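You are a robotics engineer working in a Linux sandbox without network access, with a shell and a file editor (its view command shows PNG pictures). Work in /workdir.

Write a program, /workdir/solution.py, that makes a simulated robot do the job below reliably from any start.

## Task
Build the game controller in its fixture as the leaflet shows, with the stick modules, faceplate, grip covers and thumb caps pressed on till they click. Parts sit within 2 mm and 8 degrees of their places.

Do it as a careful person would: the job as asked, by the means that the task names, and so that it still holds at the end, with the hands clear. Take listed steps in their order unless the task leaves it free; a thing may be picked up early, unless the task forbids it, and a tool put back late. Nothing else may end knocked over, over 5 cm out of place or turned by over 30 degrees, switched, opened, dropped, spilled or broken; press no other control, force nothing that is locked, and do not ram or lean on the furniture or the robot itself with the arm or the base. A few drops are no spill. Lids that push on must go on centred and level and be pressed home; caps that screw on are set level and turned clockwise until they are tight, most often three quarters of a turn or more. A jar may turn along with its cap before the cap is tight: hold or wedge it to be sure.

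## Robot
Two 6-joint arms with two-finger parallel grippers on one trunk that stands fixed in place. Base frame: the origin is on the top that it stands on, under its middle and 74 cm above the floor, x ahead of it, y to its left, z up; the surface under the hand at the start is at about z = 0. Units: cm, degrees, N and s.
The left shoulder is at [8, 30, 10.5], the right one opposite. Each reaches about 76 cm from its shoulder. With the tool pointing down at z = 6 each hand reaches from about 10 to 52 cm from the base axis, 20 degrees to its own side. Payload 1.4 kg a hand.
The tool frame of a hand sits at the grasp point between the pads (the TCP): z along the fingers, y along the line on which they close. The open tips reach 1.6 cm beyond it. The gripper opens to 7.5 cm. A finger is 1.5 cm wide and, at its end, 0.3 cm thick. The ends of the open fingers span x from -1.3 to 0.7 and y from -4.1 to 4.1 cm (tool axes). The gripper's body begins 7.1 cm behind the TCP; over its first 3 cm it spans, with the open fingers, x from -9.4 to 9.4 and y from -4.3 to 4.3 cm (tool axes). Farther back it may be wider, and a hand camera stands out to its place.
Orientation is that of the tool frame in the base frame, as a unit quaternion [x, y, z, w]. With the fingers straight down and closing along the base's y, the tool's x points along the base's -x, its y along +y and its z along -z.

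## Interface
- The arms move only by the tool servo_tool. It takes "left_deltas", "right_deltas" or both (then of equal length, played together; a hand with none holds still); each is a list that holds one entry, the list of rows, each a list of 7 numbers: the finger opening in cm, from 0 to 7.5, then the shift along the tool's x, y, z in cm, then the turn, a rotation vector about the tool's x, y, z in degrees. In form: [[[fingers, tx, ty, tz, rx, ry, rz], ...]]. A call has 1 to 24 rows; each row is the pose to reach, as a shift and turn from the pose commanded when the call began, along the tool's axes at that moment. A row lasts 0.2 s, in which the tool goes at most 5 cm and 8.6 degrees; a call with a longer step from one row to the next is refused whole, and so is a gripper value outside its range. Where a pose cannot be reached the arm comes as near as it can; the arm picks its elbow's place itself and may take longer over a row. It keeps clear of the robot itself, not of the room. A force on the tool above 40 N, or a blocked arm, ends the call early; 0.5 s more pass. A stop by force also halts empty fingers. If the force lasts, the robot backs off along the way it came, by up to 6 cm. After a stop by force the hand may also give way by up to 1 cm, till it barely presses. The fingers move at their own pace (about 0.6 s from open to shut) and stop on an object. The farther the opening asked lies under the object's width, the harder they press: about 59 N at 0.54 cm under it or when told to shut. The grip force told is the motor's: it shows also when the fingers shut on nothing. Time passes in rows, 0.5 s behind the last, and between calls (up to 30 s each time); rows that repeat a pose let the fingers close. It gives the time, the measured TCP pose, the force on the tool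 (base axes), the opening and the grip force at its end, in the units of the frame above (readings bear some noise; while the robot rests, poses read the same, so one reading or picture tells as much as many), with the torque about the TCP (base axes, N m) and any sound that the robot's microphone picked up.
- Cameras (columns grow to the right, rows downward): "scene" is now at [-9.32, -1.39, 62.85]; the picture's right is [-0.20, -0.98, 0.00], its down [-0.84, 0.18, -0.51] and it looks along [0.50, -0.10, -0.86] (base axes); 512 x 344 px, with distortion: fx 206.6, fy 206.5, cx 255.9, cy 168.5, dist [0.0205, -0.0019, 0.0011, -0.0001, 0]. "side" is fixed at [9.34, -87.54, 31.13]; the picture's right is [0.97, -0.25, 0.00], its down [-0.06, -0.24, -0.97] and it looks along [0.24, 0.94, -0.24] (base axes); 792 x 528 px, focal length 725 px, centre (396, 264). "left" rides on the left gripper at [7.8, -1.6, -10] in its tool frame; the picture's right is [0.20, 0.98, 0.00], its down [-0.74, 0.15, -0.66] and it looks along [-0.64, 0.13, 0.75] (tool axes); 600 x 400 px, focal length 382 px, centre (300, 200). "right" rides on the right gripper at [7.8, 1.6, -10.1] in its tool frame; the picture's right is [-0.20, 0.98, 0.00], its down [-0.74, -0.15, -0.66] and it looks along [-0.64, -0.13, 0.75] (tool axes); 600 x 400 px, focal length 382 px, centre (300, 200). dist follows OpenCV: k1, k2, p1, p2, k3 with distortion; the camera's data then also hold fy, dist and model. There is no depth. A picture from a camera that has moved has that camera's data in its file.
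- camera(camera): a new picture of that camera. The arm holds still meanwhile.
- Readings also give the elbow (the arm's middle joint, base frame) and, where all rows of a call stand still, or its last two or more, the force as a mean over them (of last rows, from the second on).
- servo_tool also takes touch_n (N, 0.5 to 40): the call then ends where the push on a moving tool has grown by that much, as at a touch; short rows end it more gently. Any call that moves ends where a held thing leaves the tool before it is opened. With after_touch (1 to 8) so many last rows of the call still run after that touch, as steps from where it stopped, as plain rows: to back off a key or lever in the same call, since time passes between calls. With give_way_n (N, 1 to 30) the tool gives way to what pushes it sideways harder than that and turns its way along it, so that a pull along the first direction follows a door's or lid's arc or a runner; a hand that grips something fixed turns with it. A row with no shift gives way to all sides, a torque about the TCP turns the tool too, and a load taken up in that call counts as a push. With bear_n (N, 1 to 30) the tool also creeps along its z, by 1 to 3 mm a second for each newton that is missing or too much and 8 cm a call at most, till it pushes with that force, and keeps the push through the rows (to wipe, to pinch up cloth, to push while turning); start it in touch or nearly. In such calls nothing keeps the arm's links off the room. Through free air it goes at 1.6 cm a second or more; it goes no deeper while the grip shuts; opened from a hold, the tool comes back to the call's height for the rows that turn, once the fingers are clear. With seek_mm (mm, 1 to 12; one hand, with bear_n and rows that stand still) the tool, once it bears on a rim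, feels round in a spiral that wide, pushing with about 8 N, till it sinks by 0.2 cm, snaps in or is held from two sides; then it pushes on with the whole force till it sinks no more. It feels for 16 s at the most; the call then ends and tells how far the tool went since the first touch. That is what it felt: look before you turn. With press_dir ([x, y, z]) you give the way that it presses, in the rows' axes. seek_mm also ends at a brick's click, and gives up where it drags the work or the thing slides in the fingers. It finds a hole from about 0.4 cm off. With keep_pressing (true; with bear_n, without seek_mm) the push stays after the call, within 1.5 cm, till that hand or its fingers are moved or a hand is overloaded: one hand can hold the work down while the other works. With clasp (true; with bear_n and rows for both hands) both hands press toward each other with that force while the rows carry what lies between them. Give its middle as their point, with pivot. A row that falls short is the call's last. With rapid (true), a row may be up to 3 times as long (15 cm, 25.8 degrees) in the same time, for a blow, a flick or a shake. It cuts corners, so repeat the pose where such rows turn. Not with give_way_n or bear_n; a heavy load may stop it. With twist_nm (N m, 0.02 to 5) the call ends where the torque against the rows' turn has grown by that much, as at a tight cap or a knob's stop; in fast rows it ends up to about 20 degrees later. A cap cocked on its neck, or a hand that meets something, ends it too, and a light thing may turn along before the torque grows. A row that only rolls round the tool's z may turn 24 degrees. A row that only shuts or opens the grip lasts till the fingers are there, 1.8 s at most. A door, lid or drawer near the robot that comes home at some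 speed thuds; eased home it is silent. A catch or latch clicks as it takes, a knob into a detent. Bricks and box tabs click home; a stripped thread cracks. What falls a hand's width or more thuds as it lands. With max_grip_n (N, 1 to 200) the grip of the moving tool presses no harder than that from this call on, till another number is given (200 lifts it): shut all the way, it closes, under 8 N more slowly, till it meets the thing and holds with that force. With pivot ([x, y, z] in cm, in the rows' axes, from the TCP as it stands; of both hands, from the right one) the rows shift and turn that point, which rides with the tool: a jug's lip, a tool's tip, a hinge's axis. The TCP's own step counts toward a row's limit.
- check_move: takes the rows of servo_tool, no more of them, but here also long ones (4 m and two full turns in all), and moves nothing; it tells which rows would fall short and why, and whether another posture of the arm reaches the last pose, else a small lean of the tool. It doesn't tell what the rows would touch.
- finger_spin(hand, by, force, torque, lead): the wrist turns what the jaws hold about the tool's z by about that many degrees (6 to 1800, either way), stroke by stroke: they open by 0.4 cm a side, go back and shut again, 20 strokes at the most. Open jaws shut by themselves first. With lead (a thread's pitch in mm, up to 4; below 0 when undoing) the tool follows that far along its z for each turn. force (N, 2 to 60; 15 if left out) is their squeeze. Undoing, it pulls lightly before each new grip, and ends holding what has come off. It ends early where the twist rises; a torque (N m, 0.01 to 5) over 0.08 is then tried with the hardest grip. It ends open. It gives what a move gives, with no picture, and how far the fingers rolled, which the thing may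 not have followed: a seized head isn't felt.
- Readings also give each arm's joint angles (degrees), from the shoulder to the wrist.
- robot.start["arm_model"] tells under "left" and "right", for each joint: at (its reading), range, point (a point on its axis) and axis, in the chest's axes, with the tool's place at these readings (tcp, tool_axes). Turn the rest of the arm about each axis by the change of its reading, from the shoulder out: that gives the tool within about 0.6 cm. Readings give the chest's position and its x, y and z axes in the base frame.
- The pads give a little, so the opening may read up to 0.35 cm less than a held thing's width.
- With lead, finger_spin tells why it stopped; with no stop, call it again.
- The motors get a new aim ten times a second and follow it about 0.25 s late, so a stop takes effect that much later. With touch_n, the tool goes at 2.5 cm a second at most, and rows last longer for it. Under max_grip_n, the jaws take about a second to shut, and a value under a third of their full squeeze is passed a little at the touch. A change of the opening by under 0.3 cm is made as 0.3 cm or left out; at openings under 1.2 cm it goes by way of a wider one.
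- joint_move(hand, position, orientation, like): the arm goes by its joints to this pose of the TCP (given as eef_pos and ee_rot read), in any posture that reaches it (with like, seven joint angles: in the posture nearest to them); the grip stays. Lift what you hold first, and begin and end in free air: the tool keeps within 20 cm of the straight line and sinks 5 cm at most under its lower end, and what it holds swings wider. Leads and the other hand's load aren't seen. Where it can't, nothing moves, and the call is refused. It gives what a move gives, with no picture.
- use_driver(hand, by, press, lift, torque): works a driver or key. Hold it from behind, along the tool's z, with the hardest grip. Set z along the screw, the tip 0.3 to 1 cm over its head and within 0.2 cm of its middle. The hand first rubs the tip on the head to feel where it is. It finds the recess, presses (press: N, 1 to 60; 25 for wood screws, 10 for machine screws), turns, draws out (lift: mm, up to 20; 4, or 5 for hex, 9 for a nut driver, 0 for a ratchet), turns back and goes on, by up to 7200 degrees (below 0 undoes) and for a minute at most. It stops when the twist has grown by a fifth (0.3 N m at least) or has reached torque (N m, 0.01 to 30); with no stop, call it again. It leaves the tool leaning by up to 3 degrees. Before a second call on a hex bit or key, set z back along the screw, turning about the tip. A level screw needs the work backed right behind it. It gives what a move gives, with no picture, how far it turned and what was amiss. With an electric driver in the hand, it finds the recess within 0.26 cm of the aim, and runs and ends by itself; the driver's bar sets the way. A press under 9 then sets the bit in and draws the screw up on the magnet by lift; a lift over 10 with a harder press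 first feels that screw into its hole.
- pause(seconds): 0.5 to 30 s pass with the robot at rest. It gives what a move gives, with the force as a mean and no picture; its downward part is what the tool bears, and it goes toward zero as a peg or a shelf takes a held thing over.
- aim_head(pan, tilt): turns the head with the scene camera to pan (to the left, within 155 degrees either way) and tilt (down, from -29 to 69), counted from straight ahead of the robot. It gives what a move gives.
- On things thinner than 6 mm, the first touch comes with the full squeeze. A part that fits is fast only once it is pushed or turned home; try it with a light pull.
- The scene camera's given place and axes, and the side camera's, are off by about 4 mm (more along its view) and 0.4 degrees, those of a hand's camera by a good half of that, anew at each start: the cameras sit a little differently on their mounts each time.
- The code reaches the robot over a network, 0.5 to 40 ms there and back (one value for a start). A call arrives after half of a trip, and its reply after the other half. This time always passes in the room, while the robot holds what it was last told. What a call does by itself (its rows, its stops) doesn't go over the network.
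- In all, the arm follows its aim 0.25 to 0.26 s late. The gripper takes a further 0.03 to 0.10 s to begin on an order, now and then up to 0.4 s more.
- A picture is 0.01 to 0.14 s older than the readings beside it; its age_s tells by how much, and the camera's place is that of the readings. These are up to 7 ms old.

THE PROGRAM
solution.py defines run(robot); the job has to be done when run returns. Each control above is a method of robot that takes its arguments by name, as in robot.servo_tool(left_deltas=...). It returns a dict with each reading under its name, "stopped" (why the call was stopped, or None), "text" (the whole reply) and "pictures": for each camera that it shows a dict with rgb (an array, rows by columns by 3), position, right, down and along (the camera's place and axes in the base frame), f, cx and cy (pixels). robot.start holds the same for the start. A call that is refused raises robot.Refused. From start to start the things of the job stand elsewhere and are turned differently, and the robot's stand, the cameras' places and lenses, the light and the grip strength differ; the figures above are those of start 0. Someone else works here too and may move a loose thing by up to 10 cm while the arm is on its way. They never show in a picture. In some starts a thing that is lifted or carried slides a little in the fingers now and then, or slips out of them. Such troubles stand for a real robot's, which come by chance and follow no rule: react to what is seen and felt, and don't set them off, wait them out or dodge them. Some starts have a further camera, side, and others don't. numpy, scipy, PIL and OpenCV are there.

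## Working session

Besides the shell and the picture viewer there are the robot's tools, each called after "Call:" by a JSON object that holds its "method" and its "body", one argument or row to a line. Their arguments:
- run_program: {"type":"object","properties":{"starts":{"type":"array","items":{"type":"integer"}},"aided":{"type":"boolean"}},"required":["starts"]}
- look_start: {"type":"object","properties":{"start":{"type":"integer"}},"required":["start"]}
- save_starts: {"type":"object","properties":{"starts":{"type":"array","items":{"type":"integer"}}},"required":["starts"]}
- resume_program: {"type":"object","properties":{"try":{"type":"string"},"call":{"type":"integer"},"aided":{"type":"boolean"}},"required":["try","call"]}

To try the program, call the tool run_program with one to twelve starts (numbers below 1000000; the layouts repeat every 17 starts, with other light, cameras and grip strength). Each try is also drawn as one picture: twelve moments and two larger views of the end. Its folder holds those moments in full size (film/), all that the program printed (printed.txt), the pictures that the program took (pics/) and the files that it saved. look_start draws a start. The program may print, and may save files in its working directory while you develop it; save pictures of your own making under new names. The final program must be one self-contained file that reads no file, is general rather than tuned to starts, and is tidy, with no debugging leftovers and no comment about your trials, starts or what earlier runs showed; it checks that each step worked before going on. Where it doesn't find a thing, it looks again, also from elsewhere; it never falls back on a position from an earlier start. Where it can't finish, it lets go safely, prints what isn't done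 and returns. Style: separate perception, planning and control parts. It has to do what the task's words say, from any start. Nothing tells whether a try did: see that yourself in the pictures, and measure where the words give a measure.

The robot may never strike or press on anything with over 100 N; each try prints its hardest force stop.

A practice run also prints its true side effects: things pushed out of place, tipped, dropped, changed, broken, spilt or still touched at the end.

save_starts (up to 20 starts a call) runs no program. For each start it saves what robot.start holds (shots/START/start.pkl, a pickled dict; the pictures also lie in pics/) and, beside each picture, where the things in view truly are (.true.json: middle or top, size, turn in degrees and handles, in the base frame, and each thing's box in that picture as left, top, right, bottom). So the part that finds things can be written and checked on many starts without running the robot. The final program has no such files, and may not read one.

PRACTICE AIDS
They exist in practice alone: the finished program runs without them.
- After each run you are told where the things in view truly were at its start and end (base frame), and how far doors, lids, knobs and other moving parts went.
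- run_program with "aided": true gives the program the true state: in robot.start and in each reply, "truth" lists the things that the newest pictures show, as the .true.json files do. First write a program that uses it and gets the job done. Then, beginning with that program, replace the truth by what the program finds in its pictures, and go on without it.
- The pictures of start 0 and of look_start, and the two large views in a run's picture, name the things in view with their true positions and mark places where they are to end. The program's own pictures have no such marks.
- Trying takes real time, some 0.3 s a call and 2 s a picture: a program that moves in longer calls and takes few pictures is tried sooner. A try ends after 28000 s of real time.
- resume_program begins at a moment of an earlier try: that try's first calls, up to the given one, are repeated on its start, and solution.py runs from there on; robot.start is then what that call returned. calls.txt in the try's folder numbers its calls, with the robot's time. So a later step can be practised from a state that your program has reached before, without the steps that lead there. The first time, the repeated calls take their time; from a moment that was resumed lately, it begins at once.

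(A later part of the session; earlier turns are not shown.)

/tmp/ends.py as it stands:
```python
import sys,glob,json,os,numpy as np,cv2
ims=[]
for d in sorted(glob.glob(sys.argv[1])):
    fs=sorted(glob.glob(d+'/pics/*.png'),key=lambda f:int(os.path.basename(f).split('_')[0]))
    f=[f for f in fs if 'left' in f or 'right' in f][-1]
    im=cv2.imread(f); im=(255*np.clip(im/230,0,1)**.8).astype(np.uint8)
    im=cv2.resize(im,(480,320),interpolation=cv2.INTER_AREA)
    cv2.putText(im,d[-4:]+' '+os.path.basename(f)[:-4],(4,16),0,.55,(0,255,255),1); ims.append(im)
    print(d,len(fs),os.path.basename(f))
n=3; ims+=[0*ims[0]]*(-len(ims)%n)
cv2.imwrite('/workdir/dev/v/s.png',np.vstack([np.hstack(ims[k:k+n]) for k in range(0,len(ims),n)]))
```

View /workdir/dev/v/s.png

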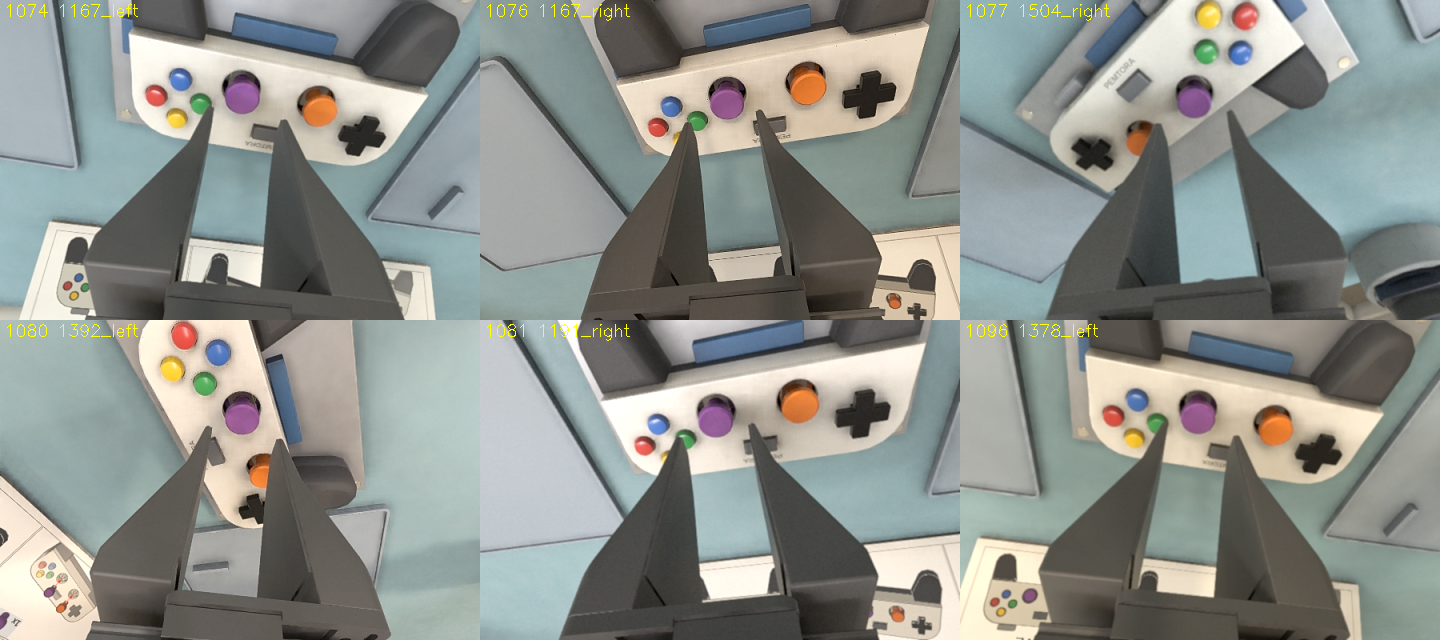

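Call:
{"method": "run_program", "body": {
  "starts": [510002,340004,765007,221008,680011,918016]
}}

```text
start 510002: the program ran to its end; ended at 1332 s after 1129 calls; force stops 0; side effects: none; picture: runs/058_start510002/film.png
truly, at the start (base frame, cm): battery pack middle [13.1, 6.0, 0.5], turned 175.0 degrees; main circuit board middle [41.6, 7.2, 1.8], turned -90.0 degrees; rumble motor middle [19.3, 8.5, 0.7], turned -59.0 degrees; shoulder button middle [17.0, -20.3, 0.8], turned 124.0 degrees; rumble motor middle [41.0, 20.2, 0.7], turned -75.0 degrees; shoulder button middle [48.3, -1.7, 0.8], turned -51.0 degrees; yellow face button middle [43.2, -15.1, 0.9], turned -99.0 degrees; blue face button middle [15.3, -41.9, 0.9], turned 74.0 degrees; green face button middle [31.2, -42.7, 1.3], turned 89.0 degrees; direction pad middle [46.7, -9.3, 1.0], turned -107.0 degrees; centre button middle [15.9, -51.2, 0.8], turned 99.0 degrees; white faceplate middle [40.9, -39.2, 1.5], turned -90.0 degrees; orange stick module middle [62.1, -1.1, 1.1], turned 152.0 degrees; orange thumb cap middle [20.8, -8.0, 0.9], turned -170.0 degrees; left grip cover middle [26.4, -0.2, 1.4], turned 37.0 degrees; purple stick module middle [33.8, 20.9, 1.1], turned 47.0 degrees
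truly, at the end (base frame, cm): battery pack middle [32.7, -16.0, 2.0], turned 90.0 degrees; main circuit board middle [32.9, -16.1, 3.0], turned -90.0 degrees; rumble motor middle [28.6, -22.6, 2.9], turned -90.0 degrees; shoulder button middle [36.2, -20.1, 2.8], turned -90.0 degrees; rumble motor middle [28.7, -9.6, 2.9], turned -90.0 degrees; shoulder button middle [36.2, -12.1, 2.8], turned -90.0 degrees; yellow face button middle [34.6, -21.4, 4.4], turned -144.0 degrees; blue face button middle [32.2, -21.4, 4.4], turned -168.0 degrees; green face button middle [33.4, -20.2, 4.4], turned 106.0 degrees; direction pad middle [33.4, -10.8, 4.5], turned -90.0 degrees; centre button middle [34.6, -16.1, 4.3], turned -91.0 degrees; white faceplate middle [33.2, -16.0, 3.8], turned -90.0 degrees; orange stick module middle [32.0, -14.1, 3.8], turned -90.0 degrees; orange thumb cap middle [32.0, -14.0, 5.0], turned -128.0 degrees; left grip cover middle [28.4, -9.8, 3.7], turned -90.0 degrees; purple stick module middle [32.1, -18.3, 3.8], turned -90.0 degrees
Starting again on the orange stick module: the fingers missed the orange stick module
Done: all parts are seated.

start 340004: the program ran to its end; ended at 1327 s after 1185 calls; force stops 0; side effects: none; picture: runs/058_start340004/film.png
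truly, at the start (base frame, cm): battery pack middle [34.5, 41.2, 0.9], turned 54.0 degrees; main circuit board middle [41.6, 37.2, 1.8], turned -90.0 degrees; rumble motor middle [14.2, 44.6, 0.7], turned -142.0 degrees; shoulder button middle [14.9, 19.8, 0.8], turned 162.0 degrees; rumble motor middle [19.7, 47.1, 0.7], turned 146.0 degrees; shoulder button middle [45.1, 11.7, 0.8], turned -73.0 degrees; yellow face button middle [21.0, 8.0, 0.9], turned 39.0 degrees; red face button middle [34.3, -10.0, 1.3], turned -19.0 degrees; blue face button middle [42.6, -23.3, 0.9], turned -163.0 degrees; green face button middle [17.2, -20.7, 0.9], turned -142.0 degrees; direction pad middle [30.4, -22.7, 1.0], turned 50.0 degrees; centre button middle [34.9, -3.9, 1.2], turned 81.0 degrees; white faceplate middle [42.2, -7.4, 1.5], turned -86.0 degrees; orange stick module middle [48.9, 41.1, 1.1], turned 113.0 degrees; orange thumb cap middle [24.0, -9.4, 0.9], turned 35.0 degrees; left grip cover middle [32.3, 55.9, 1.0], turned 93.0 degrees
truly, at the end (base frame, cm): battery pack middle [32.6, 14.0, 2.0], turned 90.0 degrees; main circuit board middle [32.9, 14.0, 3.0], turned -90.0 degrees; shoulder button middle [36.2, 18.1, 2.8], turned -90.0 degrees; rumble motor middle [28.7, 7.6, 2.9], turned -90.0 degrees; shoulder button middle [36.2, 10.1, 2.8], turned -90.0 degrees; yellow face button middle [34.6, 8.8, 4.4], turned 11.0 degrees; red face button middle [33.4, 7.5, 4.4], turned 40.0 degrees; blue face button middle [32.2, 8.7, 4.4], turned -105.0 degrees; green face button middle [33.4, 9.9, 4.4], turned 21.0 degrees; direction pad middle [33.3, 19.3, 4.5], turned 90.0 degrees; centre button middle [34.5, 14.1, 4.3], turned 90.0 degrees; white faceplate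 middle [33.2, 14.1, 3.8], turned -90.0 degrees; orange stick module middle [32.0, 16.0, 3.8], turned -89.0 degrees; orange thumb cap middle [32.0, 16.1, 5.0], turned -98.0 degrees; left grip cover middle [28.3, 20.2, 3.7], turned -90.0 degrees; purple stick module middle [32.1, 11.8, 3.8], turned -91.0 degrees
Done: all parts are seated.

start 765007: the program ran to its end; ended at 1475 s after 1244 calls; force stops 0; side effects: none; picture: runs/058_start765007/film.png
truly, at the start (base frame, cm): battery pack middle [23.4, 20.1, 0.5], turned -112.0 degrees; main circuit board middle [41.6, 7.2, 1.8], turned -90.0 degrees; rumble motor middle [44.0, -11.4, 0.7], turned 77.0 degrees; shoulder button middle [16.8, -3.0, 0.8], turned 57.0 degrees; rumble motor middle [35.2, 24.4, 0.7], turned 95.0 degrees; shoulder button middle [25.5, 26.2, 0.8], turned 25.0 degrees; yellow face button middle [53.8, -43.4, 0.9], turned -63.0 degrees; red face button middle [15.6, -16.7, 0.9], turned 61.0 degrees; blue face button middle [47.3, -17.7, 0.9], turned -63.0 degrees; green face button middle [29.6, -30.7, 1.3], turned 128.0 degrees; direction pad middle [36.6, -53.0, 1.0], turned -82.0 degrees; centre button middle [16.6, -29.6, 0.8], turned 73.0 degrees; white faceplate middle [40.9, -39.2, 1.5], turned -90.0 degrees; orange stick module middle [19.8, -9.5, 1.1], turned -16.0 degrees; orange thumb cap middle [42.2, -25.0, 0.9], turned -176.0 degrees; left grip cover middle [53.6, 11.6, 1.0], turned 129.0 degrees
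truly, at the end (base frame, cm): main circuit board middle [32.9, -16.1, 3.0], turned -91.0 degrees; rumble motor middle [28.6, -22.5, 2.9], turned -91.0 degrees; rumble motor middle [28.8, -9.5, 2.9], turned -91.0 degrees; shoulder button middle [36.3, -12.1, 2.8], turned -91.0 degrees; yellow face button middle [34.5, -21.4, 4.4], turned -33.0 degrees; red face button middle [33.3, -22.6, 4.4], turned -179.0 degrees; blue face button middle [32.1, -21.4, 4.4], turned 25.0 degrees; green face button middle [33.3, -20.2, 4.4], turned 155.0 degrees; direction pad middle [33.4, -10.8, 4.5], turned 180.0 degrees; centre button middle [34.6, -16.1, 4.3], turned -90.0 degrees; white faceplate middle [33.2, -16.1, 3.8], turned -91.0 degrees; orange stick module middle [32.1, -14.1, 3.8], turned -91.0 degrees; orange thumb cap middle [32.1, -14.0, 5.0], turned 168.0 degrees; left grip cover middle [28.5, -9.8, 3.7], turned -91.0 degrees; purple stick module middle [32.1, -18.3, 3.8], turned -91.0 degrees; purple thumb cap middle [32.1, -18.2, 5.0], turned 100.0 degrees
Done: all parts are seated.

start 221008: the program ran to its end; ended at 1809 s after 1648 calls; force stops 0; side effects: none; picture: runs/058_start221008/film.png
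truly, at the start (base frame, cm): battery pack middle [36.2, 15.2, 0.5], turned 178.0 degrees; main circuit board middle [36.6, 32.2, 1.8], turned -90.0 degrees; rumble motor middle [42.5, 16.6, 0.7], turned -51.0 degrees; shoulder button middle [31.1, 20.9, 0.8], turned 110.0 degrees; rumble motor middle [10.2, 15.8, 0.7], turned 101.0 degrees; shoulder button middle [44.9, 23.8, 0.8], turned -5.0 degrees; yellow face button middle [38.6, 4.7, 0.9], turned -142.0 degrees; red face button middle [7.5, 1.4, 0.9], turned 96.0 degrees; blue face button middle [26.8, -19.9, 1.3], turned -176.0 degrees; green face button middle [16.1, -20.6, 0.9], turned 136.0 degrees; direction pad middle [19.4, -9.7, 1.4], turned 22.0 degrees; centre button middle [26.2, -3.4, 0.8], turned 16.0 degrees; white faceplate middle [35.9, -14.2, 1.5], turned -90.0 degrees; orange stick module middle [12.8, 26.1, 1.1], turned -9.0 degrees; orange thumb cap middle [12.9, -7.1, 0.9], turned 124.0 degrees; left grip cover middle [48.6, 37.2, 1.0], turned 73.0 degrees
truly, at the end (base frame, cm): battery pack middle [27.7, 9.1, 2.0], turned 91.0 degrees; main circuit board middle [27.9, 9.1, 3.0], turned -89.0 degrees; rumble motor middle [23.8, 2.5, 2.9], turned -89.0 degrees; shoulder button middle [31.3, 5.1, 2.8], turned -89.0 degrees; rumble motor middle [23.6, 15.5, 2.9], turned -89.0 degrees; shoulder button middle [31.2, 13.1, 2.8], turned -89.0 degrees; yellow face button middle [29.6, 3.8, 4.4], turned 22.0 degrees; red face button middle [28.5, 2.6, 4.4], turned -75.0 degrees; blue face button middle [27.3, 3.8, 4.4], turned -115.0 degrees; green face button middle [28.4, 5.0, 4.4], turned -74.0 degrees; direction pad middle [28.3, 14.4, 4.5], turned 90.0 degrees; centre button middle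 [29.6, 9.1, 4.3], turned -89.0 degrees; white faceplate middle [28.2, 9.1, 3.8], turned -89.0 degrees; orange stick module middle [27.0, 11.1, 3.8], turned -90.0 degrees; orange thumb cap middle [27.0, 11.2, 5.0], turned 19.0 degrees; left grip cover middle [23.3, 15.2, 3.7], turned -90.0 degrees
Starting again on the shoulder button: the fingers missed the shoulder button
Starting again on the circuit board: the circuit board has slid too far in the fingers
Done: all parts are seated.

start 680011: the program ran to its end; ended at 1784 s after 1540 calls; force stops 0; side effects: none; picture: runs/058_start680011/film.png
truly, at the start (base frame, cm): battery pack middle [30.4, 32.1, 0.9], turned 171.0 degrees; main circuit board middle [41.6, 27.2, 1.8], turned -90.0 degrees; rumble motor middle [16.9, 31.3, 0.7], turned -149.0 degrees; shoulder button middle [16.8, 17.3, 0.8], turned 162.0 degrees; rumble motor middle [15.3, 23.3, 0.7], turned -77.0 degrees; shoulder button middle [27.7, -7.9, 0.8], turned 74.0 degrees; yellow face button middle [12.4, -16.0, 0.9], turned -78.0 degrees; red face button middle [14.0, -24.6, 0.9], turned 28.0 degrees; blue face button middle [26.8, -26.4, 1.3], turned -2.0 degrees; green face button middle [19.9, -22.0, 0.9], turned -120.0 degrees; direction pad middle [10.3, -10.9, 1.0], turned 19.0 degrees; centre button middle [48.4, -25.4, 0.8], turned 138.0 degrees; white faceplate middle [40.0, -18.0, 1.5], turned 83.0 degrees; orange stick module middle [17.3, 9.4, 1.1], turned 36.0 degrees; orange thumb cap middle [52.8, -31.4, 0.9], turned 89.0 degrees; left grip cover middle [56.2, 28.4, 1.0], turned -143.0 degrees
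truly, at the end (base frame, cm): battery pack middle [32.7, 4.0, 2.0], turned 90.0 degrees; main circuit board middle [32.9, 4.0, 3.0], turned -90.0 degrees; rumble motor middle [28.8, 10.6, 2.9], turned -90.0 degrees; shoulder button middle [36.2, 8.0, 2.8], turned -90.0 degrees; rumble motor middle [28.6, -2.4, 2.9], turned -90.0 degrees; shoulder button middle [36.2, 0.0, 2.8], turned -90.0 degrees; yellow face button middle [34.5, -1.3, 4.4], turned 113.0 degrees; red face button middle [33.3, -2.5, 4.4], turned 135.0 degrees; blue face button middle [32.2, -1.3, 4.4], turned 39.0 degrees; green face button middle [33.4, -0.1, 4.4], turned 45.0 degrees; direction pad middle [33.4, 9.3, 4.5], turned -90.0 degrees; centre button middle [34.6, 4.0, 4.3], turned -90.0 degrees; white faceplate middle [33.2, 4.0, 3.8], turned -90.0 degrees; orange stick module middle [32.1, 6.0, 3.8], turned -90.0 degrees; orange thumb cap middle [32.1, 6.1, 5.0], turned 136.0 degrees; left grip cover middle [28.4, 10.3, 3.7], turned -91.0 degrees
Starting again on the shoulder button: the left arm has no free way
Starting again on the yellow face button: the yellow face button is not seen where it was
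Starting again on the yellow face button: the left arm was stopped: stopped in row 5 (left hand): the held thing left the tool; the commanded pose is now the measured one
Starting again on the yellow face button: the right arm was stopped: out of reach
Done: all parts are seated.

start 918016: the program ran to its end; ended at 1552 s after 1334 calls; force stops 0; side effects: none; picture: runs/058_start918016/film.png
truly, at the start (base frame, cm): battery pack middle [30.7, 13.8, 0.9], turned -56.0 degrees; main circuit board middle [41.0, 11.9, 1.8], turned -91.0 degrees; rumble motor middle [19.6, 25.5, 0.7], turned 169.0 degrees; shoulder button middle [49.2, -5.9, 0.8], turned 150.0 degrees; rumble motor middle [10.1, 15.8, 0.7], turned -73.0 degrees; shoulder button middle [37.5, 26.8, 0.8], turned 59.0 degrees; yellow face button middle [22.6, -21.1, 0.9], turned 22.0 degrees; red face button middle [19.8, -8.9, 0.9], turned -162.0 degrees; blue face button middle [47.2, -20.1, 0.9], turned -143.0 degrees; green face button middle [20.4, -45.5, 0.9], turned -46.0 degrees; direction pad middle [12.6, -23.2, 1.0], turned -130.0 degrees; centre button middle [17.3, -26.6, 0.8], turned -148.0 degrees; white faceplate middle [40.9, -34.2, 1.5], turned -90.0 degrees; orange stick module middle [19.2, 13.3, 1.1], turned -78.0 degrees; orange thumb cap middle [18.5, -23.2, 0.9], turned 8.0 degrees; left grip cover middle [43.3, 29.4, 1.0], turned 120.0 degrees
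truly, at the end (base frame, cm): battery pack middle [32.7, -11.1, 2.0], turned -90.0 degrees; main circuit board middle [32.9, -11.1, 3.0], turned -90.0 degrees; rumble motor middle [28.7, -4.5, 2.9], turned -90.0 degrees; shoulder button middle [36.2, -15.1, 2.8], turned -90.0 degrees; rumble motor middle [28.6, -17.5, 2.9], turned -90.0 degrees; shoulder button middle [36.2, -7.1, 2.8], turned -90.0 degrees; yellow face button middle [34.5, -16.4, 4.4], turned 158.0 degrees; red face button middle [33.3, -17.6, 4.4], turned 125.0 degrees; blue face button middle [32.2, -16.4, 4.4], turned -38.0 degrees; green face button middle [33.4, -15.2, 4.4], turned 0.0 degrees; direction pad middle [33.4, -5.8, 4.5], turned -90.0 degrees; centre button middle [34.6, -11.1, 4.3], turned -90.0 degrees; white faceplate middle [33.2, -11.1, 3.8], turned -90.0 degrees; orange stick module middle [32.1, -9.1, 3.8], turned -89.0 degrees; orange thumb cap middle [32.1, -9.0, 5.0], turned -51.0 degrees; left grip cover middle [28.4, -4.8, 3.7], turned -91.0 degrees
Starting again on the right grip cover: the right arm has no free way
Starting again on the yellow face button: the yellow face button is not seen where it was
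Starting again on the orange thumb cap: the right arm has no free way
Starting again on the purple thumb cap: the right arm was stopped: stopped in row 1 (right hand): the held thing left the tool; the commanded pose is now the measured one
Done: all parts are seated.
```

```bash
cd /workdir; python3 /tmp/ends.py 'runs/058_start*'; cat runs/05[5-8]_start*/printed.txt | sed 's/Starting again on the [^:]*: //; s/the \(left\|right\) arm/arm/; s/stopped in row.*: the held/the held/; s/missed the .*/missed/; s/the .* is not seen.*/not seen where it was/' | sort | uniq -c; cmp solution.py runs/058_start918016/solution.py && cmp solution.py runs/055_start1049/solution.py && echo same; grep -n "#" solution.py | grep -v "# ===="
```

```text
runs/058_start221008 329 1695_left.png
runs/058_start340004 281 1228_left.png
runs/058_start510002 277 1170_right.png
runs/058_start680011 345 1592_left.png
runs/058_start765007 294 1289_right.png
runs/058_start918016 304 1382_right.png
     24 Done: all parts are seated.
     16 arm has no free way
      1 arm was stopped: out of reach
      5 arm was stopped: the held thing left the tool; the commanded pose is now the measured one
      4 not seen where it was
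      1 the circuit board has slid too far in the fingers
      4 the fingers missed
same
22:# Geometry: rigid transforms and meshes (cm; degrees unless a name says otherwise)
265:# The things: shapes of the fingers, the fixture and the parts
266:# The fixture's frame lies on the table, x toward the shoulder buttons and y to the left.
274:# The shut finger on the tool's +y side, in sections: z, then from x to x and from y to y.
599:# Perception, part 1: drawing meshes into a camera and fitting their edges to a picture
871:# Perception, part 2: the arm's kinematics, and how the true arm differs from its readings
1049:# Perception, part 3: what the cameras tell about the hand and the fixture
1231:# Perception, part 4: the map of the table
1355:# Perception, part 5: finding the trays and the parts
1615:# Perception, part 6: a part in the hand, and its seat
1732:# Planning, part 1: the room that the arms have
1889:# Planning, part 2: which arm takes a part, how, and where it puts it
2101:# Control, part 1: moving one soft arm whose joints stick and slip
2313:# Control, part 2: getting about the table and looking at it
2448:# Control, part 3: taking parts, putting them down and seating them
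2759:# The job
```

View /workdir/dev/v/s.png

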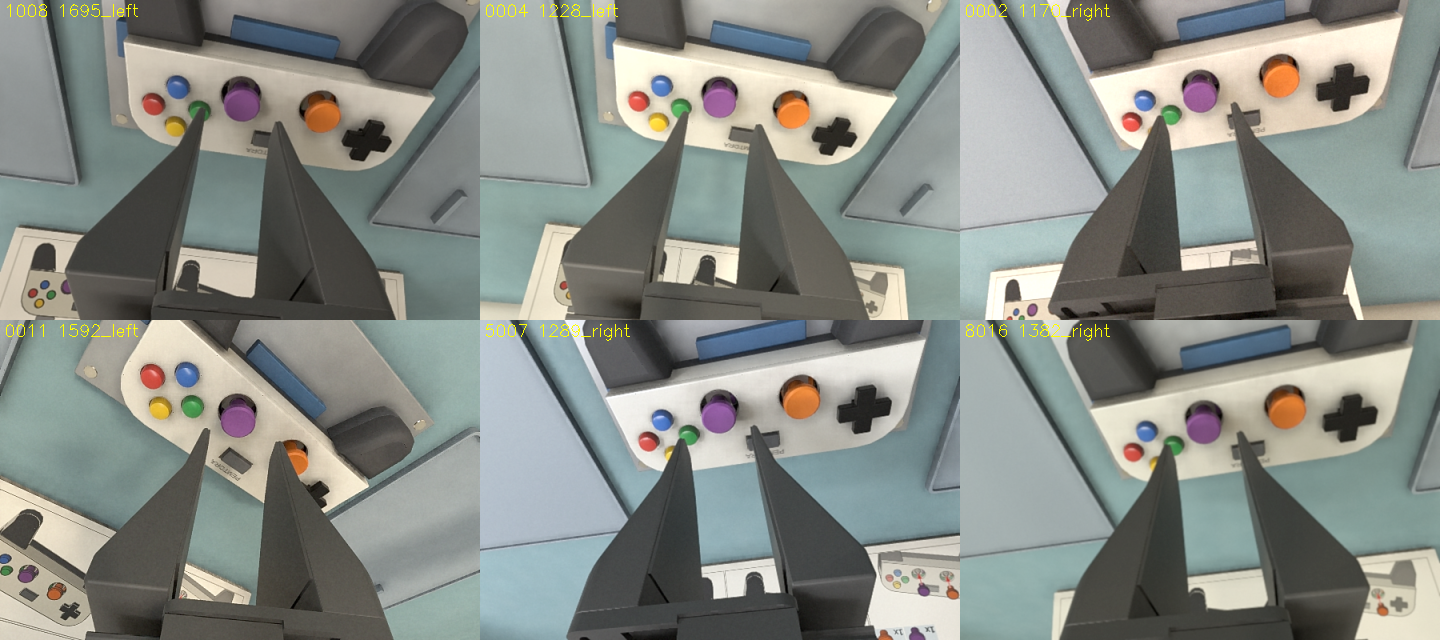

